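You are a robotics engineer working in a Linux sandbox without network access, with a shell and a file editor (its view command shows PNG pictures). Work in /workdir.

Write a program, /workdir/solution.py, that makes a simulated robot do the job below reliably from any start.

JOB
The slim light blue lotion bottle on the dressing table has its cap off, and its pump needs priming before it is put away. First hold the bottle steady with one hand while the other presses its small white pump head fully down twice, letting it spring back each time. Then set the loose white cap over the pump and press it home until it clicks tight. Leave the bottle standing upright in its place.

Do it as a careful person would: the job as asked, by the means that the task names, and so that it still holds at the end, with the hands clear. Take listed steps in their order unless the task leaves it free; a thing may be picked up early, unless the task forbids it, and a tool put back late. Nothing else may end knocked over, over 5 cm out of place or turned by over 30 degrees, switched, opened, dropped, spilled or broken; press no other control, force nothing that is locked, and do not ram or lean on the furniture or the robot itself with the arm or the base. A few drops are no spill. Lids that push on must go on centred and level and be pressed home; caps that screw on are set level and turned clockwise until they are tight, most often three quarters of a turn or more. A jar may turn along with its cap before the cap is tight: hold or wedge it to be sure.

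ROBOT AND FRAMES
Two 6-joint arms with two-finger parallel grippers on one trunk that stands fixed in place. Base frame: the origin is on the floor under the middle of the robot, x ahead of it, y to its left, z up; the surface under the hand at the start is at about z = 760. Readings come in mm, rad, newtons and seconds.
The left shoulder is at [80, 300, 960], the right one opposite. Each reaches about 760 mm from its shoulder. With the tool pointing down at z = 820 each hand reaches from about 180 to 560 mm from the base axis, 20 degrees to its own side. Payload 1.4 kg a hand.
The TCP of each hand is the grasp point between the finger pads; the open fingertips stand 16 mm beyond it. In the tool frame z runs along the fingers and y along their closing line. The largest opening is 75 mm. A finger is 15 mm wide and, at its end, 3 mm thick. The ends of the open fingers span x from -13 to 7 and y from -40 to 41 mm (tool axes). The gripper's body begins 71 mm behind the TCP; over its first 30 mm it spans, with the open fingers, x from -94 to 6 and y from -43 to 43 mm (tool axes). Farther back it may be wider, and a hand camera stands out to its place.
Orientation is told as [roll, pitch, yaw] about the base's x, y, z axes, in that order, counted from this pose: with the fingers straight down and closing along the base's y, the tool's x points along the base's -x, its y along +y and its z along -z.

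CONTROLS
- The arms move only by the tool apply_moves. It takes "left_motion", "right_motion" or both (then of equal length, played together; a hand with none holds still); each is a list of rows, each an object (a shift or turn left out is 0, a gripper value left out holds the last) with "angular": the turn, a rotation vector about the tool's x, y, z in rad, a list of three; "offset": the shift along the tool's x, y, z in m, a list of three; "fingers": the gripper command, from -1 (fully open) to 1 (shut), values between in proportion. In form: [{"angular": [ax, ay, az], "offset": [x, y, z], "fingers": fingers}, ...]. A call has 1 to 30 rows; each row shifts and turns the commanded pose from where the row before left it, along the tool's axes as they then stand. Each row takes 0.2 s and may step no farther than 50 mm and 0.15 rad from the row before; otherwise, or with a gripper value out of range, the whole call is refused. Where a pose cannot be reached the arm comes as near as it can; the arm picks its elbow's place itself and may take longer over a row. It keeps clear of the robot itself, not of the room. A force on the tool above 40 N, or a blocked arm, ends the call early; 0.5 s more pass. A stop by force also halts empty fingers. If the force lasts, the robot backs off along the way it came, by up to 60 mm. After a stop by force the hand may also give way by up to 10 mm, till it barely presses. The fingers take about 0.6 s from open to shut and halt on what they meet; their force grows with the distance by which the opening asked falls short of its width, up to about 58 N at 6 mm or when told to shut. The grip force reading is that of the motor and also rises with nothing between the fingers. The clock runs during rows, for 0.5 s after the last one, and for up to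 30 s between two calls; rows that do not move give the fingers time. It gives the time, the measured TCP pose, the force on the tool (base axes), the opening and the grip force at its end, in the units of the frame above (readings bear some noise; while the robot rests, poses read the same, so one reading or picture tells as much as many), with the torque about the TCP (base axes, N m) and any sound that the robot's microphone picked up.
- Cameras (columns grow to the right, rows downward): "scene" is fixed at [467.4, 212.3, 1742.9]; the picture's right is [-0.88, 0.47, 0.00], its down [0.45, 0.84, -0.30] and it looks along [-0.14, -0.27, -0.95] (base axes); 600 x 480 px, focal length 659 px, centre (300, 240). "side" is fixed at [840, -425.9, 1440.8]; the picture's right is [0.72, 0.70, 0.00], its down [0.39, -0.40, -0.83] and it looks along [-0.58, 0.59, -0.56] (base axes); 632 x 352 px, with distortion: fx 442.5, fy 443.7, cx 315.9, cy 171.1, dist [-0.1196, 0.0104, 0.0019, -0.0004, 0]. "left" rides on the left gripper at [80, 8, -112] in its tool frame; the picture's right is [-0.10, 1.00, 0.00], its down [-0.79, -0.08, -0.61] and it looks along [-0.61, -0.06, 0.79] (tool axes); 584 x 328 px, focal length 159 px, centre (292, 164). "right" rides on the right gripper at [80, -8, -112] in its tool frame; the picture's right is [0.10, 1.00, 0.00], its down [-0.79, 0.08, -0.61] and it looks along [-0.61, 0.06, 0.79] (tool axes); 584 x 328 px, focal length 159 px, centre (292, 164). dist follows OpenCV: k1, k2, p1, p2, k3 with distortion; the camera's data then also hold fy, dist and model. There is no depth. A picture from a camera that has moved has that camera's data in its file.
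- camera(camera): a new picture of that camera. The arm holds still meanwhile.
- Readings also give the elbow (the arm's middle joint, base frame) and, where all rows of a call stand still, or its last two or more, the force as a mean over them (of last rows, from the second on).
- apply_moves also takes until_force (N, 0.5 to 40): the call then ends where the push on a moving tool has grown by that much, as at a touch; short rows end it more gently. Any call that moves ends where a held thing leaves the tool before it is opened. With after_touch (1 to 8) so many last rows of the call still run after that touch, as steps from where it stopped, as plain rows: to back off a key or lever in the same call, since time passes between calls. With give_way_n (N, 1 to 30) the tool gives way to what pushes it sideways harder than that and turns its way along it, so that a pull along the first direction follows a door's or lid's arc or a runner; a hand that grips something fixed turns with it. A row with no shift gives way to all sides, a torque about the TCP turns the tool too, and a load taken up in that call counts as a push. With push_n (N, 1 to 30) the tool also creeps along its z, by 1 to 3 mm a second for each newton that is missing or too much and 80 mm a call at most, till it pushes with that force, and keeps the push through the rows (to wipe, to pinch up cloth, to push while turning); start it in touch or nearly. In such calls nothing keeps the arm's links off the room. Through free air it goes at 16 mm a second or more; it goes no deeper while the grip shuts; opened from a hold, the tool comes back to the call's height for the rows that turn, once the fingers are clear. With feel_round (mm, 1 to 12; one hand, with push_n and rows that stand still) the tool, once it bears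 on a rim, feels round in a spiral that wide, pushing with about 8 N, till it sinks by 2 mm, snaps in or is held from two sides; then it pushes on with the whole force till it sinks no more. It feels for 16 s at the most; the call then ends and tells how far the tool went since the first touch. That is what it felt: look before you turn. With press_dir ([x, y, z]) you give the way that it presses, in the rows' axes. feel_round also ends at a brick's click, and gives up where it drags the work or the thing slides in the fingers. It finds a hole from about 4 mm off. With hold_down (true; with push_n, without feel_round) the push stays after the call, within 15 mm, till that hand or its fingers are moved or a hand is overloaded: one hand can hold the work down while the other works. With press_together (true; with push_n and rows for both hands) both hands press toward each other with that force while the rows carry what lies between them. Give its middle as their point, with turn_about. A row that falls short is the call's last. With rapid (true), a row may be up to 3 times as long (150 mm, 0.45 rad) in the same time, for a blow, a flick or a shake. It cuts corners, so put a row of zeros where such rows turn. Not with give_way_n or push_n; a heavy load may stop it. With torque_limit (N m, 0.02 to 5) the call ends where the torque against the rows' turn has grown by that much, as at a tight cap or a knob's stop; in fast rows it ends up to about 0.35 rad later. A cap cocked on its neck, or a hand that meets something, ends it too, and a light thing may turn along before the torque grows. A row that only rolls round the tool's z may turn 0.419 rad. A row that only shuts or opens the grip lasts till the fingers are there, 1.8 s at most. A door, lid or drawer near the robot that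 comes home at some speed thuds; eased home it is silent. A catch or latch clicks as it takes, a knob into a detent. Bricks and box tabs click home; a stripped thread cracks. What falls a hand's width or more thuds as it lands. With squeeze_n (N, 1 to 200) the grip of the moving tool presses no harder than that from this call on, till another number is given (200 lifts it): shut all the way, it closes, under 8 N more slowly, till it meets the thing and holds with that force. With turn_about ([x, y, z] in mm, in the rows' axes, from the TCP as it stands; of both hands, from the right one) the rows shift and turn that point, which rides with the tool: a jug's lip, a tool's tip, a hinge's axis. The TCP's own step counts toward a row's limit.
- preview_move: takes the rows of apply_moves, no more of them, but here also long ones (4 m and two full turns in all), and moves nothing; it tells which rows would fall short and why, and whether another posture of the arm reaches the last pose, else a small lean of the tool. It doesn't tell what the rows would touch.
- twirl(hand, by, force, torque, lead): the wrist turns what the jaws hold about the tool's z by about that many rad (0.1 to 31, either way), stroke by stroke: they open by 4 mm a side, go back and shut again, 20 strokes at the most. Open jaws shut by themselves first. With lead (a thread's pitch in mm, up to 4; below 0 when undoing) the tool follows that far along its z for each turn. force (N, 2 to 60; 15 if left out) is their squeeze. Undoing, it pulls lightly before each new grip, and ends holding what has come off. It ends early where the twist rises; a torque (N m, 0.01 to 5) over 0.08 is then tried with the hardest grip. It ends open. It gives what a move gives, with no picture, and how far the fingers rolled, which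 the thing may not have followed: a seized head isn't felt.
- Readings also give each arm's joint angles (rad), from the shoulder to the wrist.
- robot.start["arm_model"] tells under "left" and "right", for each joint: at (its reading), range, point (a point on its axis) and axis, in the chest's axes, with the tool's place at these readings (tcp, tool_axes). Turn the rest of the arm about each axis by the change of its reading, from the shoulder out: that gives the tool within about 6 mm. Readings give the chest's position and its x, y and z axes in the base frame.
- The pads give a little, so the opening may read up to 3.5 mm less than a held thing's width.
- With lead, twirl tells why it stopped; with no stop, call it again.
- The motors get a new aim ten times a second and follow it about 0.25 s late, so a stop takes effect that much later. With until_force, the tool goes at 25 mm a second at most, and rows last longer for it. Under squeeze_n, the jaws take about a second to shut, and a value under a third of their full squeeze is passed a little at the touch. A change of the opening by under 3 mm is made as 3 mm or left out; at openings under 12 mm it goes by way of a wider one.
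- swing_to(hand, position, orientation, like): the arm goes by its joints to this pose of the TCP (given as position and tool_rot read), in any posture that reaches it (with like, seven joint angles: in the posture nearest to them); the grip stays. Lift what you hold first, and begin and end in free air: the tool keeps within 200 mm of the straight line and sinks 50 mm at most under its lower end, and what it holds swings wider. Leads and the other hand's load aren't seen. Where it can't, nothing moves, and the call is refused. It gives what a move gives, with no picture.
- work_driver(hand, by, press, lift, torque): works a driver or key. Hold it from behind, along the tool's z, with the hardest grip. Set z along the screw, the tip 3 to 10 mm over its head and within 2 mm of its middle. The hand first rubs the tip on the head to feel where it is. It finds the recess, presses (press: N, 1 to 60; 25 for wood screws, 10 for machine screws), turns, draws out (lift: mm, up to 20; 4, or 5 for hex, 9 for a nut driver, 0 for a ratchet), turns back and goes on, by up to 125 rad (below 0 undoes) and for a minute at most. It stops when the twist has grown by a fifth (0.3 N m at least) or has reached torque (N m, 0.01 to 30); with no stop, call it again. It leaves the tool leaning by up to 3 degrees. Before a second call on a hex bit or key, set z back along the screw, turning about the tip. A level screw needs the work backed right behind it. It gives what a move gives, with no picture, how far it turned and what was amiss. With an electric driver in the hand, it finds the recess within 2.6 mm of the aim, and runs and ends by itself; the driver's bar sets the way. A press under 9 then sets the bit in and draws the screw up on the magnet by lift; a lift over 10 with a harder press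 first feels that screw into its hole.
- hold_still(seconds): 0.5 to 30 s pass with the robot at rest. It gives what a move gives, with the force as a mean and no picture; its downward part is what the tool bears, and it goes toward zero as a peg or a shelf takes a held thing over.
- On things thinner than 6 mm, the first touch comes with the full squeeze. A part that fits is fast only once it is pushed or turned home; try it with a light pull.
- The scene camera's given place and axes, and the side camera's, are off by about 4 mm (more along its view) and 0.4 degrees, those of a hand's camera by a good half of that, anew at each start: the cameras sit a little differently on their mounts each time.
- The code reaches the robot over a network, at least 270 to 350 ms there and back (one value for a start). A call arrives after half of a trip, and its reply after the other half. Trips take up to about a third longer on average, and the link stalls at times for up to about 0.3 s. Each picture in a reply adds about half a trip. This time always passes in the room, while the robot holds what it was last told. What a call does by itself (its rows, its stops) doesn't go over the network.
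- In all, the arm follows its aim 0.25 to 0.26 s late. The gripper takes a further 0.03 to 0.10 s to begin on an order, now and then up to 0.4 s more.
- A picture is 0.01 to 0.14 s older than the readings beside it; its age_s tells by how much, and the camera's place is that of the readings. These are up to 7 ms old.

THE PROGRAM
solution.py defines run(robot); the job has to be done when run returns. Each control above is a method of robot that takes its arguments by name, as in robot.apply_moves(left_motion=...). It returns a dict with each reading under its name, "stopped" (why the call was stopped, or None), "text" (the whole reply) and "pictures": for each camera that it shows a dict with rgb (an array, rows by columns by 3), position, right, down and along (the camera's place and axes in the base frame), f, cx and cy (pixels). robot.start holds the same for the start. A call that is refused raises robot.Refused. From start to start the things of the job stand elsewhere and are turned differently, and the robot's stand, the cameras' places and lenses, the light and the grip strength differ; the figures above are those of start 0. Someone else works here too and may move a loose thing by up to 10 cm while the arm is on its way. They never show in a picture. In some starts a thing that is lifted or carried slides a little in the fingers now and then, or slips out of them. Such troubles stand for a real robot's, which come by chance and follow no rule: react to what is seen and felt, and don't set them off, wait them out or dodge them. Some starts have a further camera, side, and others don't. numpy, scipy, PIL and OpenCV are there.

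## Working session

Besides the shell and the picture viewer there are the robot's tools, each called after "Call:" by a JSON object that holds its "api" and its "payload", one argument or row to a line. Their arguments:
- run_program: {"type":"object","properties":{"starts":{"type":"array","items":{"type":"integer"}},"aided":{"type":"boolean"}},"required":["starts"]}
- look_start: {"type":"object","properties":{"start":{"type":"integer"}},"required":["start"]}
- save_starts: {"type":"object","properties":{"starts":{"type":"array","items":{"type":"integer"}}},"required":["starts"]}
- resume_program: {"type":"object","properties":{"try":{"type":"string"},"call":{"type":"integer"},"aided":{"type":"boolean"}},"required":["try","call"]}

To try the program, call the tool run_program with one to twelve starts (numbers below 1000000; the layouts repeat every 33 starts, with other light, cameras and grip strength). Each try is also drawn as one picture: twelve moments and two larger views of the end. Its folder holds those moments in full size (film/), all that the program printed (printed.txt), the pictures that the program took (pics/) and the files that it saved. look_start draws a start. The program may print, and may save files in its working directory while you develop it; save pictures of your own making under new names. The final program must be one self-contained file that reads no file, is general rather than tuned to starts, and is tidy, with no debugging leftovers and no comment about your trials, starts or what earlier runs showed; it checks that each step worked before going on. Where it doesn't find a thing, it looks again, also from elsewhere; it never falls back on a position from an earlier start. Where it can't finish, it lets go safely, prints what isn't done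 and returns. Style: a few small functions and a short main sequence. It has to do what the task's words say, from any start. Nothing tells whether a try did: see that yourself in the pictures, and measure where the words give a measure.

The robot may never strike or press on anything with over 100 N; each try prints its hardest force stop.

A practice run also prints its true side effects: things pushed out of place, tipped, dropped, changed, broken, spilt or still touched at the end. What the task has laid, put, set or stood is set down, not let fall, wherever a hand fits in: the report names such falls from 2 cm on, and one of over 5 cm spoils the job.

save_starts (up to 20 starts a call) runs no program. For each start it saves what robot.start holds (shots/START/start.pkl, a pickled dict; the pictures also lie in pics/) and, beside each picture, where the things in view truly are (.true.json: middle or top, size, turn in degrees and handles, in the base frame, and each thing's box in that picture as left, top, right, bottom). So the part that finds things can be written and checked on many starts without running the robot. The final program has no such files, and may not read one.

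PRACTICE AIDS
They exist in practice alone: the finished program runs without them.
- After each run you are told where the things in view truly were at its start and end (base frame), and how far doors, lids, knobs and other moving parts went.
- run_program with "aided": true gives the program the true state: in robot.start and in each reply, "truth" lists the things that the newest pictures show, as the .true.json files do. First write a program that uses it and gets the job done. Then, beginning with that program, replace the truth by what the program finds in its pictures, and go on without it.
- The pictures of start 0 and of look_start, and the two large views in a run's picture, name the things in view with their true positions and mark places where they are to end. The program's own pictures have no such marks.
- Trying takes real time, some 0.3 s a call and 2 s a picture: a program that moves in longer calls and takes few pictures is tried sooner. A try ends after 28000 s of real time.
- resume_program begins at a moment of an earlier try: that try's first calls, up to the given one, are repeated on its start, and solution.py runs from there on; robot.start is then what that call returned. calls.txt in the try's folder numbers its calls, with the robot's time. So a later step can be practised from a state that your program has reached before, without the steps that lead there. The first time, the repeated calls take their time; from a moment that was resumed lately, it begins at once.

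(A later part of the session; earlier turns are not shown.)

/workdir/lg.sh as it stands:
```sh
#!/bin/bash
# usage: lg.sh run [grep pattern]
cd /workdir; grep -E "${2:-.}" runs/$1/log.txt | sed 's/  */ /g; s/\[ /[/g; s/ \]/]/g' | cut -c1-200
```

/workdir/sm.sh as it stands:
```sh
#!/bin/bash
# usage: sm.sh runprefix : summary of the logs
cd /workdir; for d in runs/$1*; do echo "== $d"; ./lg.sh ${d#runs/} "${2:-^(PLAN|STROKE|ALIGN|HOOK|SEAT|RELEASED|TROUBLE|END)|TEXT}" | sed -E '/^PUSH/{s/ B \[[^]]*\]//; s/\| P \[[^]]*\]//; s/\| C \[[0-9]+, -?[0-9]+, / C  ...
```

Call:
{"api": "run_program", "payload": {
  "starts": [7,20,27,5],
  "aided": true
}}

```text
start 7: the program ran to its end; ended at 403 s after 270 calls; force stops 0; side effects: none; picture: runs/021_start7/film.png
truly, at the start (base frame, mm): face lotion bottle middle [550.0, 9.0, 818.0], turned -19.0 degrees; face lotion bottle pump middle [550.0, 9.0, 886.0], slid to -0.0 (shut 0.0, open 4.0); honey cream jar lid middle [625.0, 365.0, 797.0], turned -75.0 degrees; honey cream jar middle [625.0, 365.0, 780.0], turned -75.0 degrees; face lotion bottle cap middle [440.0, 50.0, 775.0], turned -90.0 degrees; aloe cream jar lid middle [660.0, 280.0, 803.0], turned -15.0 degrees; expired clay mask jar lid middle [640.0, 190.0, 798.0], turned -90.0 degrees; aloe cream jar middle [660.0, 280.0, 782.0], turned -15.0 degrees; expired clay mask jar middle [640.0, 190.0, 781.0], turned -90.0 degrees; shea butter jar lid middle [678.0, 339.0, 795.0], turned -16.0 degrees; shea butter jar middle [678.0, 339.0, 779.0], turned -16.0 degrees; sleep cream jar lid middle [660.0, 445.0, 797.0], turned -132.0 degrees; give-away box middle [700.0, -320.0, 805.0], turned -92.0 degrees; lip balm stick cap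 middle [640.0, 110.0, 816.0], turned -90.0 degrees; sleep cream jar middle [660.0, 445.0, 781.0], turned -132.0 degrees; lip balm stick middle [640.0, 110.0, 792.0], turned -90.0 degrees
truly, at the end (base frame, mm): face lotion bottle middle [566.0, -17.0, 818.0], turned -12.0 degrees; face lotion bottle pump middle [566.0, -17.0, 886.0], slid to -0.0 (shut 0.0, open 4.0); honey cream jar lid middle [625.0, 365.0, 797.0], turned -75.0 degrees; honey cream jar middle [625.0, 365.0, 780.0], turned -75.0 degrees; aloe cream jar lid middle [660.0, 280.0, 803.0], turned -15.0 degrees; sleep cream jar lid middle [660.0, 445.0, 797.0], turned -132.0 degrees; shea butter jar lid middle [678.0, 339.0, 795.0], turned -16.0 degrees; aloe cream jar middle [660.0, 280.0, 782.0], turned -15.0 degrees; day cream jar lid middle [635.0, 525.0, 798.0], turned -40.0 degrees; expired clay mask jar lid middle [640.0, 190.0, 798.0], turned -90.0 degrees; sleep cream jar middle [660.0, 445.0, 781.0], turned -132.0 degrees; retinol cream jar lid middle [357.0, 679.0, 794.0], turned 0.0 degrees; day cream jar middle [635.0, 525.0, 781.0], turned -40.0 degrees; expired clay mask jar middle [640.0, 190.0, 781.0], turned -90.0 degrees; give-away box middle [700.0, -320.0, 805.0], turned -92.0 degrees; eye patches carton middle [718.0, 404.0, 819.0], turned -53.0 degrees
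truly, parts that move: face lotion bottle pump slides from 0 (shut) to 4 (open) mm: -0 at the start, -0 to 4 on the way, -0 at the end
Trouble: the fingertip does not settle over the bottle

start 20: the program ran to its end; ended at 133 s after 78 calls; force stops 0; side effects: pile face lotion tipped; pile face lotion was pushed out of place; pile face lotion/cap is still touched; picture: runs/021_start20/film.png
truly, at the start (base frame, mm): face lotion bottle middle [420.0, 49.0, 818.0], turned -24.0 degrees; face lotion bottle pump middle [420.0, 49.0, 886.0], slid to -0.0 (shut 0.0, open 4.0); face lotion bottle cap middle [490.0, 50.0, 775.0], turned -90.0 degrees; honey cream jar lid middle [675.0, 365.0, 797.0], turned -75.0 degrees; honey cream jar middle [675.0, 365.0, 780.0], turned -75.0 degrees; aloe cream jar lid middle [710.0, 280.0, 803.0], turned -15.0 degrees; expired clay mask jar lid middle [690.0, 190.0, 798.0], turned -90.0 degrees; aloe cream jar middle [710.0, 280.0, 782.0], turned -15.0 degrees; expired clay mask jar middle [690.0, 190.0, 781.0], turned -90.0 degrees; shea butter jar lid middle [728.0, 339.0, 795.0], turned -16.0 degrees; shea butter jar middle [728.0, 339.0, 779.0], turned -16.0 degrees; sleep cream jar lid middle [710.0, 445.0, 797.0], turned -132.0 degrees; lip balm stick cap middle [690.0, 110.0, 816.0], turned -90.0 degrees; sleep cream jar middle [710.0, 445.0, 781.0], turned -132.0 degrees; lip balm stick middle [690.0, 110.0, 792.0], turned -90.0 degrees; give-away box middle [750.0, -320.0, 805.0], turned -92.0 degrees
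truly, at the end (base frame, mm): face lotion bottle middle [381.0, 103.0, 777.0], turned 31.0 degrees; face lotion bottle pump middle [348.0, 162.0, 776.0], slid to -0.0 (shut 0.0, open 4.0); face lotion bottle cap middle [368.0, -352.0, 961.0], turned -113.0 degrees; honey cream jar lid middle [675.0, 365.0, 797.0], turned -75.0 degrees; honey cream jar middle [675.0, 365.0, 780.0], turned -75.0 degrees; aloe cream jar lid middle [710.0, 280.0, 803.0], turned -15.0 degrees; sleep cream jar lid middle [710.0, 445.0, 797.0], turned -132.0 degrees; aloe cream jar middle [710.0, 280.0, 782.0], turned -15.0 degrees; expired clay mask jar lid middle [690.0, 190.0, 798.0], turned -90.0 degrees; day cream jar lid middle [685.0, 525.0, 798.0], turned -40.0 degrees; shea butter jar lid middle [728.0, 339.0, 795.0], turned -16.0 degrees; sleep cream jar middle [710.0, 445.0, 781.0], turned -132.0 degrees; expired clay mask jar middle [690.0, 190.0, 781.0], turned -90.0 degrees; shea butter jar middle [728.0, 339.0, 779.0], turned -16.0 degrees; day cream jar middle [685.0, 525.0, 781.0], turned -40.0 degrees; give-away box middle [750.0, -320.0, 805.0], turned -92.0 degrees
truly, parts that move: face lotion bottle pump slides from 0 (shut) to 4 (open) mm: -0 at the start, -0 to 4 on the way, -0 at the end
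Trouble: the bottle is not where it was
Trouble: the bottle is not to be seen
Trouble: the bottle is not to be seen

start 27: the program ran to its end; ended at 515 s after 336 calls; force stops 0; side effects: none; picture: runs/021_start27/film.png
truly, at the start (base frame, mm): face lotion bottle middle [601.0, 32.0, 818.0], turned 24.0 degrees; face lotion bottle pump middle [601.0, 32.0, 886.0], slid to -0.0 (shut 0.0, open 4.0); face lotion bottle cap middle [490.0, 50.0, 775.0], turned -90.0 degrees; honey cream jar lid middle [675.0, 365.0, 797.0], turned -75.0 degrees; honey cream jar middle [675.0, 365.0, 780.0], turned -75.0 degrees; aloe cream jar lid middle [710.0, 280.0, 803.0], turned -15.0 degrees; expired clay mask jar lid middle [690.0, 190.0, 798.0], turned -90.0 degrees; expired clay mask jar middle [690.0, 190.0, 781.0], turned -90.0 degrees; aloe cream jar middle [710.0, 280.0, 782.0], turned -15.0 degrees; shea butter jar lid middle [728.0, 339.0, 795.0], turned -16.0 degrees; shea butter jar middle [728.0, 339.0, 779.0], turned -16.0 degrees; sleep cream jar lid middle [710.0, 445.0, 797.0], turned -132.0 degrees; lip balm stick cap middle [690.0, 110.0, 816.0], turned -90.0 degrees; sleep cream jar middle [710.0, 445.0, 781.0], turned -132.0 degrees; lip balm stick middle [690.0, 110.0, 792.0], turned -90.0 degrees; give-away box middle [750.0, -320.0, 805.0], turned -92.0 degrees
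truly, at the end (base frame, mm): face lotion bottle middle [627.0, 21.0, 818.0], turned 27.0 degrees; face lotion bottle pump middle [627.0, 21.0, 886.0], slid to -0.0 (shut 0.0, open 4.0); honey cream jar lid middle [675.0, 365.0, 797.0], turned -75.0 degrees; honey cream jar middle [675.0, 365.0, 780.0], turned -75.0 degrees; retinol cream jar lid middle [407.0, 679.0, 794.0], turned 0.0 degrees; aloe cream jar lid middle [710.0, 280.0, 803.0], turned -15.0 degrees; sleep cream jar lid middle [710.0, 445.0, 797.0], turned -132.0 degrees; aloe cream jar middle [710.0, 280.0, 782.0], turned -15.0 degrees; expired clay mask jar lid middle [690.0, 190.0, 798.0], turned -90.0 degrees; shea butter jar lid middle [728.0, 339.0, 795.0], turned -16.0 degrees; day cream jar lid middle [685.0, 525.0, 798.0], turned -40.0 degrees; sleep cream jar middle [710.0, 445.0, 781.0], turned -132.0 degrees; expired clay mask jar middle [690.0, 190.0, 781.0], turned -90.0 degrees; shea butter jar middle [728.0, 339.0, 779.0], turned -16.0 degrees; day cream jar middle [685.0, 525.0, 781.0], turned -40.0 degrees; lip mask jar lid middle [462.0, 689.0, 764.0], turned -90.0 degrees
truly, parts that move: face lotion bottle pump slides from 0 (shut) to 4 (open) mm: -0 at the start, -0 to 4 on the way, -0 at the end
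Trouble: the pump head did not go down
Trouble: the cap does not go over the collar
Trouble: there is no way to reach the bottle with both hands

start 5: the program ran to its end; ended at 485 s after 341 calls; force stops 0; side effects: pile face lotion/cap is still touched; picture: runs/021_start5/film.png
truly, at the start (base frame, mm): face lotion bottle middle [591.0, 119.0, 818.0], turned 135.0 degrees; face lotion bottle pump middle [591.0, 119.0, 886.0], slid to -0.0 (shut 0.0, open 4.0); face lotion bottle cap middle [540.0, 100.0, 775.0], turned -90.0 degrees; honey cream jar lid middle [725.0, 415.0, 797.0], turned -75.0 degrees; expired clay mask jar lid middle [740.0, 240.0, 798.0], turned -90.0 degrees; honey cream jar middle [725.0, 415.0, 780.0], turned -75.0 degrees; expired clay mask jar middle [740.0, 240.0, 781.0], turned -90.0 degrees; aloe cream jar lid middle [760.0, 330.0, 803.0], turned -15.0 degrees; lip balm stick cap middle [740.0, 160.0, 816.0], turned -90.0 degrees; aloe cream jar middle [760.0, 330.0, 782.0], turned -15.0 degrees; lip balm stick middle [740.0, 160.0, 792.0], turned -90.0 degrees; shea butter jar lid middle [778.0, 389.0, 795.0], turned -16.0 degrees; shea butter jar middle [778.0, 389.0, 779.0], turned -16.0 degrees; give-away box middle [800.0, -270.0, 805.0], turned -92.0 degrees; lip balm stick cap middle [760.0, 110.0, 816.0], turned -70.0 degrees; enzyme mask jar lid middle [802.0, 294.0, 783.0], turned 5.0 degrees
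truly, at the end (base frame, mm): face lotion bottle middle [595.0, 129.0, 818.0], turned 143.0 degrees; face lotion bottle pump middle [595.0, 129.0, 886.0], slid to -0.0 (shut 0.0, open 4.0); face lotion bottle cap middle [596.0, 129.0, 917.0], turned -138.0 degrees; lip balm stick cap middle [740.0, 160.0, 816.0], turned -90.0 degrees; lip balm stick cap middle [760.0, 110.0, 816.0], turned -70.0 degrees; lip balm stick middle [740.0, 160.0, 792.0], turned -90.0 degrees; lip balm stick middle [760.0, 110.0, 792.0], turned -70.0 degrees; expired clay mask jar lid middle [740.0, 240.0, 798.0], turned -90.0 degrees; expired clay mask jar middle [740.0, 240.0, 781.0], turned -90.0 degrees; cooling gel jar lid middle [817.0, 107.0, 798.0], turned -22.0 degrees; lip salve pot lid middle [805.0, 180.0, 777.0], turned -60.0 degrees; cooling gel jar middle [817.0, 107.0, 780.0], turned -22.0 degrees; lip salve pot middle [805.0, 180.0, 769.0], turned -60.0 degrees; aloe cream jar lid middle [760.0, 330.0, 803.0], turned -15.0 degrees; travel bottle cap middle [870.0, 120.0, 835.0], turned -90.0 degrees; square bin middle [790.0, -30.0, 787.0], turned -87.0 degrees
truly, parts that move: face lotion bottle pump slides from 0 (shut) to 4 (open) mm: -0 at the start, -0 to 4 on the way, -0 at the end
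Trouble: the pump head did not go down
Trouble: the cap does not go over the collar
Trouble: the cap does not go over the collar
```

```bash
cd /workdir; ls runs | tail -8; ./sm.sh 021_start7 '^(PLAN|STROKE|AIM|TIP|PUSH|ALIGN|HOOK|SEAT|RELEASED|TROUBLE|END)|TEXT'
```

```text
018_start0
018_start7
019_start5
020_start0
021_start20
021_start27
021_start5
021_start7
== runs/021_start7
PLAN hold right [65. -55. 34.]
TIP [-2. 13.5] 1.03
AIM own [0.3 -4.4 9.8] side [-2.2 0.3 13.5]
AIM [-2.4 -0.3 12.7]
TIP [1.5 11.] 1.16
AIM own [0.8 2.5 20.4] side [1.2 -0.8 11.]
AIM [2.4 2. 16.9]
PUSH 14 101 [-3.6 2.8 14.6] tilt 0  now 3.7  C 775] tilt 0
PUSH 26 159 [-1.9 0.6 23.9] tilt 0  now 4.0  C 775] tilt 0
PUSH 31 181 [0. 0.9 27.4] tilt 0  now 4.0  C 775] tilt 0
STROKE 130.0 0.09 -0.29 0.08 27.4
PUSH 14 101 [0.7 0.2 16.5] tilt 0  now 4.0  C 775] tilt 0
PUSH 26 160 [-1.6 1.5 24.] tilt 0  now 4.0  C 775] tilt 0
PUSH 30 179 [1.7 -0.2 26.2] tilt 0  now 4.0  C 775] tilt 0
STROKE 130.0 0.09 -0.31 0.08 26.2
PLAN pick left [-30. 42.]
PLAN cap [-30. 43.1]
ALIGN V [-1.8 -1.3] 139.2 T -3,-1,140.5 Bt 0.0,0.0 Ct 4 Fz -1
ALIGN V [-0.4 0.3] 138.1 T -0,1,139.5 Bt 0.0,0.0 Ct 4 Fz -1
ALIGN V [0.2 0.7] 126.5 T -0,1,127.5 Bt 0.0,0.0 Ct 3 Fz 1
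HOOK a T -11,3,121.5 Bt 0.0,0.0 Ct 15 Fz -1
HOOK T -10,3,121.5 Bt 0.0,0.0 Ct 16 Fz 2
HOOK T -10,3,114.4 Bt 0.5,0.3 Ct 15 Fz 2
HOOK T -7,2,116.5 Bt 0.0,0.0 Ct 4 Fz 2
HOOK T -7,3,115.5 Bt 0.0,0.0 Ct 5 Fz 4
SEAT 114.9 [-4.4 5.3 0.2] T -7,3,115.5 Bt 0.0,0.0 Ct 5 Fz 4
ALIGN V [-12.9 3.1] 147.6 T -14,4,142.5 Bt 0.0,0.0 Ct 4 Fz 1
ALIGN V [0.7 1.5] 132.4 T -0,2,133.5 Bt 0.0,0.0 Ct 3 Fz -1
ALIGN V [-1.1 -0.1] 126.6 T -1,0,127.5 Bt 0.0,0.0 Ct 4 Fz -1
HOOK a T -9,1,122.5 Bt 0.0,0.0 Ct 16 Fz -1
HOOK T -7,0,122.5 Bt 0.0,0.0 Ct 17 Fz 2
HOOK T -6,0,114.5 Bt 0.0,0.0 Ct 16 Fz 0
HOOK T -4,-0,115.5 Bt 0.0,0.0 Ct 5 Fz 1
HOOK T -4,-0,115.5 Bt 0.0,0.0 Ct 5 Fz 2
SEAT 114.9 [-2.9 1.7 0.1] T -4,-0,115.5 Bt 0.0,0.0 Ct 5 Fz 2
ALIGN V [-7.6 -1.4] 138.7 T -9,-1,140.5 Bt 0.0,0.0 Ct 4 Fz -2
ALIGN V [0.6 -0.9] 139.8 T -1,-0,141.5 Bt 0.0,0.0 Ct 5 Fz 2
ALIGN V [0.1 0.] 126.0 T -1,0,127.5 Bt 0.0,0.0 Ct 4 Fz -1
HOOK a T -8,2,122.5 Bt 0.0,0.0 Ct 16 Fz -2
HOOK T -10,3,119.5 Bt 0.0,0.0 Ct 17 Fz 2
HOOK T -10,3,115.5 Bt 0.0,0.0 Ct 16 Fz 0
HOOK T -7,2,115.5 Bt 0.0,0.0 Ct 5 Fz 1
HOOK T -7,2,115.5 Bt 0.0,0.0 Ct 5 Fz 4
SEAT 115.0 [-5. 4.8 0.2] T -7,2,115.5 Bt 0.0,0.0 Ct 5 Fz 4
ALIGN V [-7. 1.7] 141.4 T -8,2,142.5 Bt 0.0,0.0 Ct 5 Fz 1
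ALIGN V [-0.4 1.5] 139.9 T -1,2,141.5 Bt 0.0,0.0 Ct 4 Fz -1
ALIGN V [-1.3 0.8] 126.6 T -2,1,127.5 Bt 0.0,0.0 Ct 3 Fz -1
HOOK a T -7,0,120.5 Bt 0.0,0.0 Ct 16 Fz -1
HOOK T -7,-0,118.5 Bt 0.0,0.0 Ct 17 Fz 2
HOOK T -5,1,113.5 Bt 0.0,0.0 Ct 16 Fz -1
HOOK T -0,1,109.5 Bt 0.0,0.0 Ct 4 Fz 1
HOOK T -1,-0,109.5 Bt 0.0,0.0 Ct 4 Fz 3
SEAT 112.3 [-1.4 0.7 0.1] T -1,-0,109.5 Bt 0.0,0.0 Ct 4 Fz 3
RELEASED T 0,0,108.5 Bt 0.0,0.0 Ct 0 Fz -0
PLAN hold left [-70. 50. 38.]
TIP [10. 27.] 0.63
AIM own [-0.5 -2.5 9.6] side [-8.8 -2.5 27.3]
AIM [-7.6 -5.4 19.8]
TIP [6.5 27.] 0.56
AIM own [10.1 6.9 5.7] side [-5.5 -1.5 27.2]
AIM [-3.5 -6.7 22.1]
TIP [9. 27.5] 0.65
AIM own [17.5 13.2 0.6] side [-7.8 -2.2 27.8]
AIM [-4.2 -11.4 24.]
TIP [9. 27.5] 0.55
AIM own [19.2 21.6 -6.8] side [-7.8 -2.2 27.8]
AIM [-5.8 -5.8 18.3]
TROUBLE the fingertip does not settle over the bottle
PLAN hold left [-65. 55. 38.]
TIP [0. 11.] 0.61
AIM own [3.5 2.4 12.4] side [0.5 -0. 11.]
AIM [1.4 -2.1 14.]
 TEXT ['heard: snap']
PUSH 14 91 [-3.6 -1.1 11.4] tilt 0  now -0.0  C 882] tilt 0
END 2 True B [566, -17, 818] tilt 0 | P [566, -17, 886] now -0.0
```

```bash
cd /workdir; ./lg.sh 021_start20 | tail -42 | cut -c1-220
```

```text
go right [416.6 43.1 928.5] err [0.2 -0.3 3.] F [-2.9 -2.1 -0.3] w 0.1 t 75.9 | B [420, 48, 818] tilt 0 | P [420, 47, 886] now -0.0 | C [490, 50, 775] tilt 0
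go right [401.5 15.1 934.9] err [-0.7 -0.1 1.4] F [6.5 6.9 2.] w 0.1 t 77.1 | B [420, 47, 818] tilt 0 | P [420, 47, 886] now -0.0 | C [490, 50, 775] tilt 0
go right [368.4 -48. 964.8] err [-0.1 0.4 0.4] F [-0.8 1.3 -1.6] w 0.1 t 79.0 | B [420, 47, 818] tilt 0 | P [420, 47, 886] now -0.0 | C [490, 50, 775] tilt 0
go right [370. -350. 970.] err [-0.6 -0.6 5.5] F [-2. 2.2 -1.4] w 0.1 t 82.1 | B [420, 47, 818] tilt 0 | P [420, 47, 886] now -0.0 | C [490, 50, 775] tilt 0
fingers left 75 75.0
go left [421.4 52.1 837.8] err [-0.8 0.7 -0.9] F [2.1 -0.5 -3.4] w 75.0 t 85.4 | B [420, 47, 818] tilt 0 | P [420, 47, 886] now -0.0 | C [490, 50, 775] tilt 0
go left [412. 67.4 842.] err [-0.9 1. -0.4] F [1.8 -1.6 -2.6] w 75.0 t 86.5 | B [420, 47, 818] tilt 0 | P [420, 47, 886] now -0.0 | C [490, 50, 775] tilt 0
go left [395.9 86.3 859.3] err [-2.4 2.2 -2.9] F [1.8 -2.1 -3.1] w 75.0 t 87.8 | B [420, 47, 818] tilt 0 | P [420, 47, 886] now -0.0 | C [490, 50, 775] tilt 0
go left [357.4 112.7 950.] err [-0.1 0.3 4.6] F [-2.7 1.9 -4.3] w 75.0 t 90.2 | B [420, 47, 818] tilt 0 | P [420, 47, 886] now -0.0 | C [490, 50, 775] tilt 0
go left [370. 350. 970.] err [-1. 0. 1.1] F [-3. -2.3 -3.2] w 75.0 t 92.8 | B [420, 47, 818] tilt 0 | P [420, 47, 886] now -0.0 | C [490, 50, 775] tilt 0
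survey bottle [(np.float64(0.36), array([415., 44., 760.])), (np.float64(0.32), array([409., 39., 760.]))] B [420, 47, 818] tilt 0 | P [420, 47, 886] now -0.0 | C [490, 50, 775] tilt 0
survey cap 0.7 [484.5 47. 760.]
PLAN pick right [40. 38.]
fingers right 50 50.2
go right [346.1 -13.9 950.] err [0.4 1.4 4.] F [-5. -5.1 -0.8] w 50.2 t 102.5 | B [420, 47, 818] tilt 0 | P [420, 47, 886] now -0.0 | C [490, 50, 775] tilt 0
find bottle 0.74 0.87 moved [-2.5 3.5 -2.9] -> [412.5 47.5 757.1] [1.9 -1.1]
go right [403.7 -23.8 936.1] err [-0.5 0.2 2.1] F [-5.4 -3.3 -1.2] w 50.2 t 104.9 | B [420, 47, 818] tilt 0 | P [420, 47, 886] now -0.0 | C [490, 50, 775] tilt 0
find cap 0.63 0.68 moved [4.4 0.9 0.3] -> [486.4 51.5 755.2] [1.9 -1.1]
go right [457.9 24.4 820.6] err [1.5 2.3 0.] F [-4.2 -3.3 1.] w 50.2 t 108.1 | B [414, 56, 820] tilt 10 | P [408, 67, 887] now -0.0 | C [490, 50, 775] tilt 0
find cap 0.57 0.78 moved [1. -1.1 3.2] -> [487.4 50.3 758.4] [1.9 -1.1]
go right [482.5 44.4 796.4] err [0. -0.4 -0.6] F [-4.7 -4.5 1.4] w 50.2 t 110.6 | B [382, 103, 777] tilt 90 | P [348, 162, 776] now -0.0 | C [490, 50, 775] tilt 0
find cap 0.6 0.67 moved [6.1 3.5 -1.7] -> [493.5 53.8 756.7] [1.9 -1.1]
go right [488.2 49.9 781.4] err [1. 0.4 1.4] F [-4.4 -4.8 1.8] w 50.2 t 112.4 | B [381, 103, 777] tilt 90 | P [348, 162, 776] now -0.0 | C [490, 50, 775] tilt 0
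go right [488.2 49.9 781.4] err [-0.5 0.2 -0.4] F [-2.3 -1.5 -0.5] w 50.2 t 113.5 | B [381, 103, 777] tilt 90 | P [348, 162, 776] now -0.0 | C [490, 50, 775] tilt 0
find cap 0.52 0.88 moved [2.5 -1.4 1.4] -> [489.9 48.9 759.8] [1.9 -1.1]
fingers right 0 24.3
go right [493.9 46.4 953.2] err [0.1 -0.7 13.3] F [-3.3 -2.9 -3.2] w 24.3 t 120.0 | B [381, 103, 777] tilt 90 | P [348, 162, 776] now -0.0 | C [490, 51, 931] tilt 1
find cap 0.53 0.84 moved [0.4 1.3 1.6] -> [491.6 47.2 916.8] [3.1 -0.6]
GRIP [15. 0.6 17.7] 38.3 0.84
PLAN cap [40. 38.3]
go right [347.1 -13.8 958.2] err [-0.9 -1. -0.6] F [4.8 2.9 1.9] w 24.3 t 122.7 | B [381, 103, 777] tilt 90 | P [348, 162, 776] now -0.0 | C [347, -11, 952] tilt 2
find bottle 0.2 0.45 moved [7.7 50.3 -39.] -> [422.7 94.3 721.] [1.9 -1.9]
TROUBLE the bottle is not where it was
go right [370. -350. 970.] err [-1.2 0.1 4.] F [-2.9 2.2 -1.7] w 24.3 t 126.6 | B [381, 103, 777] tilt 90 | P [348, 162, 776] now -0.0 | C [368, -352, 960] tilt 5
go left [370. 350. 970.] err [-0.9 0.2 -0.1] F [2.8 1. 1.1] w 75.0 t 127.7 | B [381, 103, 777] tilt 90 | P [348, 162, 776] now -0.0 | C [368, -352, 960] tilt 5
survey bottle [(np.float64(0.3), array([359., 127., 760.])), (np.float64(0.3), array([388., 110., 760.]))] B [381, 103, 777] tilt 90 | P [348, 162, 776] now -0.0 | C [368, -352, 960] tilt 5
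TROUBLE the bottle is not to be seen
go right [370. -350. 970.] err [-0.8 0.2 2.8] F [4.4 0.2 0.] w 24.3 t 129.7 | B [381, 103, 777] tilt 90 | P [348, 162, 776] now -0.0 | C [368, -352, 961] tilt 5
go left [370. 350. 970.] err [0.1 -0.1 -0.3] F [-2.1 -1.9 -1.6] w 75.0 t 130.8 | B [381, 103, 777] tilt 90 | P [348, 162, 776] now -0.0 | C [368, -352, 961] tilt 5
survey bottle [(np.float64(0.29), array([388., 110., 760.])), (np.float64(0.28), array([359., 127., 760.]))] B [381, 103, 777] tilt 90 | P [348, 162, 776] now -0.0 | C [368, -352, 961] tilt 5
TROUBLE the bottle is not to be seen
END 2 False B [381, 103, 777] tilt 90 | P [348, 162, 776] now -0.0 | C [368, -352, 961] tilt 5
```

```bash
cd /workdir; ./sm.sh 021_start27 '^(PLAN|STROKE|AIM|TIP|PUSH|ALIGN|HOOK|SEAT|RELEASED|TROUBLE|END)|TEXT'
```

```text
== runs/021_start27
PLAN hold right [65. -55. 44.]
TIP [-3. 11.5] 1.3
AIM own [0.9 -0.7 10.5] side [-3.5 0.6 11.3]
AIM [-2.3 3.5 13.1]
TIP [1. 12.] 1.42
AIM own [3.9 -4.6 8.6] side [0.2 -1. 12.]
AIM [0.6 -0.3 11.4]
PUSH 14 106 [-2.2 0.5 13.5] tilt 0  now 2.9  C 775] tilt 0
PUSH 25 176 [1.3 0.6 23.] tilt 0  now 4.0  C 775] tilt 0
PUSH 27 184 [-0.9 0.1 21.9] tilt 0  now 4.0  C 775] tilt 0
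STROKE 130.75 0.07 -0.21 0.06 21.9
PUSH 14 104 [-3.3 1.2 11.4] tilt 0  now 2.5  C 775] tilt 0
PUSH 25 180 [0.6 0.2 21.5] tilt 0  now 4.0  C 775] tilt 0
STROKE 131.25 0.13 -0.18 0.09 21.5
TROUBLE the pump head did not go down
PLAN hold right [65. -55. 44.]
TIP [2. 18.] 1.33
AIM own [3.7 -4.4 13.9] side [0.7 -1.6 18.]
AIM [0.9 -1.4 16.6]
PUSH 14 106 [-2. 0.4 11.3] tilt 0  now 2.6  C 775] tilt 0
PUSH 25 175 [-0.9 0.4 21.5] tilt 0  now 4.0  C 775] tilt 0
PUSH 27 187 [2.5 -1.5 23.6] tilt 0  now 4.0  C 775] tilt 0
STROKE 131.0 0.09 -0.29 0.1 23.6
PLAN pick left [-30. 50.]
PLAN cap [-30. 52.9]
ALIGN V [0.6 -0.] 141.9 T -3,1,143.5 Bt 0.0,0.0 Ct 3 Fz -1
ALIGN V [0.8 -1.4] 138.7 T -2,-1,140.5 Bt 0.0,0.0 Ct 3 Fz 1
ALIGN V [0.2 -0.9] 125.2 T -2,-0,126.5 Bt 0.0,0.0 Ct 3 Fz -0
HOOK a T -10,2,119.5 Bt 0.0,0.0 Ct 14 Fz -2
HOOK T -8,2,120.5 Bt 0.0,0.0 Ct 16 Fz 0
HOOK T -9,1,115.5 Bt 0.0,0.0 Ct 15 Fz 2
HOOK T -6,1,115.5 Bt 0.0,0.0 Ct 4 Fz 1
HOOK T -7,2,115.5 Bt 0.0,0.0 Ct 4 Fz 4
SEAT 114.7 [-3. 3.2 -0.] T -7,2,115.5 Bt 0.0,0.0 Ct 4 Fz 4
ALIGN V [-8.4 0.] 139.4 T -10,-0,140.5 Bt 0.0,0.0 Ct 4 Fz -1
ALIGN V [-0.6 1.7] 139.0 T -3,2,140.5 Bt 0.0,0.0 Ct 4 Fz -0
ALIGN V [1.3 0.] 125.2 T -1,0,126.5 Bt 0.0,0.0 Ct 5 Fz -1
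HOOK a T -9,-3,120.5 Bt 0.0,0.0 Ct 17 Fz -2
HOOK T -10,-3,119.5 Bt 0.0,0.0 Ct 17 Fz 2
HOOK T -10,-2,115.5 Bt 0.0,0.0 Ct 17 Fz 2
HOOK T -8,-1,115.5 Bt 0.0,0.0 Ct 5 Fz 2
HOOK T -8,-1,115.5 Bt 0.0,0.0 Ct 5 Fz 3
SEAT 114.3 [-5.8 1.2 -0.] T -8,-1,115.5 Bt 0.0,0.0 Ct 5 Fz 3
ALIGN V [-10.8 -2.7] 143.5 T -14,-1,145.5 Bt 0.0,0.0 Ct 6 Fz -0
ALIGN V [-0.2 -0.5] 139.7 T -3,1,141.5 Bt 0.0,0.0 Ct 4 Fz 0
ALIGN V [0.5 -0.] 124.5 T -3,1,126.5 Bt 0.0,0.0 Ct 4 Fz 1
HOOK a T -9,0,122.5 Bt 0.0,0.0 Ct 17 Fz -1
HOOK T -9,0,120.5 Bt 0.0,0.0 Ct 18 Fz 1
HOOK T -10,-0,114.5 Bt 0.0,0.0 Ct 17 Fz 0
HOOK T -7,0,115.5 Bt 0.0,0.0 Ct 5 Fz 0
HOOK T -7,0,115.5 Bt 0.0,0.0 Ct 6 Fz 2
SEAT 114.1 [-4.8 3.4 -0.] T -7,0,115.5 Bt 0.0,0.0 Ct 6 Fz 2
ALIGN V [-7.5 0.6] 141.0 T -11,1,142.5 Bt 0.0,0.0 Ct 6 Fz -2
ALIGN V [-0.4 -0.] 137.1 T -4,0,139.5 Bt 0.0,0.0 Ct 6 Fz 1
ALIGN V [-0.3 -0.2] 126.9 T -4,0,128.5 Bt 0.0,0.0 Ct 6 Fz 1
HOOK a T -9,-1,121.5 Bt 0.0,0.0 Ct 18 Fz -2
HOOK T -9,-1,117.5 Bt 0.0,0.0 Ct 18 Fz 2
HOOK T -10,-1,114.5 Bt 0.0,0.0 Ct 17 Fz 1
HOOK T -7,-2,115.5 Bt 0.0,0.0 Ct 6 Fz 2
HOOK T -7,-0,115.5 Bt 0.0,0.0 Ct 6 Fz 0
SEAT 114.3 [-3.8 1.5 -0.] T -7,-0,115.5 Bt 0.0,0.0 Ct 6 Fz 0
TROUBLE the cap does not go over the collar
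PLAN cap [-30. 55.1]
ALIGN V [-0. -1.] 141.3 T -3,-1,143.5 Bt 0.0,0.0 Ct 6 Fz 1
ALIGN V [-0.3 -0.6] 136.5 T -3,-1,138.5 Bt 0.0,0.0 Ct 5 Fz -2
ALIGN V [0.1 -0.5] 130.2 T -2,-1,127.5 Bt 0.0,0.0 Ct 5 Fz -0
HOOK a T -7,0,117.5 Bt 0.0,0.0 Ct 17 Fz -2
HOOK T -9,-1,114.5 Bt 0.0,0.0 Ct 17 Fz 2
HOOK T -8,-0,114.5 Bt 0.0,0.0 Ct 17 Fz 1
HOOK T -6,0,115.5 Bt 0.0,0.0 Ct 6 Fz 2
HOOK T -7,0,115.5 Bt 0.0,0.0 Ct 6 Fz 3
SEAT 114.3 [-3.4 2.4 0.] T -7,0,115.5 Bt 0.0,0.0 Ct 6 Fz 3
ALIGN V [-0.8 0.9] 134.5 T -4,0,136.5 Bt 0.0,0.0 Ct 5 Fz -1
ALIGN V [-0.1 0.7] 137.4 T -3,1,139.5 Bt 0.0,0.0 Ct 5 Fz -1
ALIGN V [1.7 0.4] 128.9 T -1,-0,130.5 Bt 0.0,0.0 Ct 6 Fz 1
HOOK a T -8,-4,120.5 Bt 0.0,0.0 Ct 17 Fz -2
HOOK T -7,-3,123.5 Bt 0.0,0.0 Ct 18 Fz 1
HOOK T -7,-3,116.5 Bt 0.0,0.0 Ct 17 Fz 1
HOOK T -7,-2,116.5 Bt 0.0,0.0 Ct 5 Fz 1
HOOK T -7,-2,115.5 Bt 0.0,0.0 Ct 6 Fz 4
SEAT 114.7 [-4.6 1.1 -0.] T -7,-2,115.5 Bt 0.0,0.0 Ct 6 Fz 4
ALIGN V [-0.2 -1.3] 140.9 T -2,-1,142.5 Bt 0.0,0.0 Ct 4 Fz -2
ALIGN V [-0.6 -1.3] 140.3 T -3,-1,138.5 Bt 0.0,0.0 Ct 4 Fz 2
ALIGN V [-0.3 -0.7] 123.3 T -2,-0,124.5 Bt 0.0,0.0 Ct 4 Fz -0
HOOK a T -5,1,120.5 Bt 0.0,0.0 Ct 15 Fz -2
HOOK T -3,2,119.5 Bt 0.0,0.0 Ct 15 Fz 2
HOOK T -6,0,115.5 Bt 0.0,0.0 Ct 14 Fz 1
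HOOK T -4,0,115.5 Bt 0.0,0.0 Ct 3 Fz 1
HOOK T -4,0,115.5 Bt 0.0,0.0 Ct 4 Fz 4
SEAT 114.5 [-0.9 1. -0.] T -4,0,115.5 Bt 0.0,0.0 Ct 4 Fz 4
ALIGN V [1.1 1.6] 140.8 T -1,2,142.5 Bt 0.0,0.0 Ct 4 Fz -3
ALIGN V [0.3 1.5] 137.8 T -2,1,139.5 Bt 0.0,0.0 Ct 4 Fz -2
ALIGN V [-0.4 0.3] 130.8 T -2,-0,128.5 Bt 0.0,0.0 Ct 4 Fz -1
HOOK a T -5,1,116.5 Bt 0.0,0.0 Ct 16 Fz -1
HOOK T -5,1,115.5 Bt 0.0,0.0 Ct 17 Fz 1
HOOK T -6,0,113.5 Bt 0.0,0.0 Ct 17 Fz 1
HOOK T -2,-0,114.5 Bt 0.0,0.0 Ct 5 Fz 2
HOOK T -2,-0,114.5 Bt 0.5,0.3 Ct 6 Fz 4
SEAT 113.6 [-0.7 0.5 0.] T -2,-0,114.5 Bt 0.5,0.3 Ct 6 Fz 4
RELEASED T 0,0,108.5 Bt 0.0,0.0 Ct 0 Fz 1
TROUBLE there is no way to reach the bottle with both hands
END 2 False B [627, 21, 818] tilt 0 | P [627, 21, 886] now -0.0
```

```bash
cd /workdir; ./sm.sh 021_start5 '^(PLAN|STROKE|AIM|TIP|PUSH|HOOK a|SEAT|RELEASED|TROUBLE|END)|TEXT'
```

```text
== runs/021_start5
PLAN hold right [55. -65. 40.]
TIP [5. 9.] 1.64
AIM own [0.5 -0.9 13.1] side [4.1 -3.1 9.]
AIM [3. -4.6 9.5]
TIP [-0.5 11.5] 1.52
AIM own [-3.3 6.1 17.2] side [-0.7 -0.3 11.5]
AIM [-0.3 0.3 13.3]
PUSH 14 80 [-2.4 0.5 11.7] tilt 0  now 2.7  C 775] tilt 0
PUSH 26 137 [1.7 -0.4 20.6] tilt 0  now 4.0  C 775] tilt 0
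PUSH 36 183 [4.1 -2. 28.6] tilt 0  now 4.0  C 775] tilt 0
STROKE 132.0 0.33 -0.26 0.2 28.6
TROUBLE the pump head did not go down
PLAN hold right [60. -60. 36.]
TIP [9. 9.] 1.72
AIM own [2.9 -7. 8.2] side [7.7 -4.3 9.2]
AIM [5. -10. 5.2]
TIP [-1.5 10.] 1.41
AIM own [-0.9 0.4 10.6] side [-1.7 0.4 10.]
AIM [-1.3 1.2 10.9]
PUSH 14 81 [-4.1 1. 11.1] tilt 1  now 2.7  C 775] tilt 0
PUSH 26 134 [-1.2 -0.8 20.1] tilt 1  now 4.0  C 775] tilt 0
PUSH 36 179 [3.3 -0.7 29.1] tilt 1  now 4.0  C 775] tilt 0
STROKE 129.25 -0.02 -0.29 -0.01 29.1
PUSH 14 82 [-1. -1.6 13.] tilt 1  now 3.3  C 775] tilt 0
PUSH 26 133 [-2.1 0.1 19.1] tilt 0  now 4.0  C 775] tilt 0
PUSH 37 183 [3.5 -3.1 30.7] tilt 0  now 4.0  C 775] tilt 0
STROKE 130.0 0.0 -0.22 0.02 30.7
PLAN pick left [30. 50.]
PLAN cap [-20. 51.3]
HOOK a T -11,0,114.5 Bt 0.0,0.0 Ct 13 Fz -1
SEAT 114.6 [-3.4 0.9 -0.1] T -6,-0,115.5 Bt 0.0,0.0 Ct 3 Fz 4
HOOK a T -10,1,118.5 Bt 0.0,0.0 Ct 13 Fz -2
SEAT 115.1 [-4.3 2.8 -0.1] T -7,1,116.5 Bt 0.0,0.0 Ct 2 Fz 4
HOOK a T -9,-1,119.5 Bt 0.0,0.0 Ct 14 Fz -2
SEAT 114.0 [-3.1 0.8 -0.1] T -7,1,115.5 Bt 0.0,0.0 Ct 3 Fz 4
HOOK a T -11,0,118.5 Bt 0.0,0.0 Ct 14 Fz -2
SEAT 114.4 [-3.8 1.7 -0.1] T -8,0,115.5 Bt 0.0,0.0 Ct 2 Fz 5
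TROUBLE the cap does not go over the collar
PLAN cap [-20. 52.]
HOOK a T -8,0,119.5 Bt 0.0,0.0 Ct 14 Fz -2
SEAT 114.5 [-3.3 1.3 -0.1] T -7,1,115.5 Bt 0.0,0.0 Ct 3 Fz 3
HOOK a T -7,-1,118.5 Bt 0.0,0.0 Ct 14 Fz -2
SEAT 114.6 [-1.3 0.9 -0.1] T -4,1,115.5 Bt 0.0,0.0 Ct 3 Fz 3
HOOK a T -10,2,118.5 Bt 0.0,0.0 Ct 14 Fz -3
SEAT 114.6 [-5.7 3.5 -0.2] T -9,2,115.5 Bt 0.0,0.0 Ct 3 Fz 4
HOOK a T -7,-1,118.5 Bt 0.0,0.0 Ct 14 Fz -2
SEAT 114.7 [-1.2 0.1 -0.] T -3,-0,115.5 Bt 0.0,0.0 Ct 2 Fz 4
TROUBLE the cap does not go over the collar
END 2 False B [595, 129, 818] tilt 0 | P [595, 129, 886] now -0.0 | C [596, 129, 917] tilt 2
```

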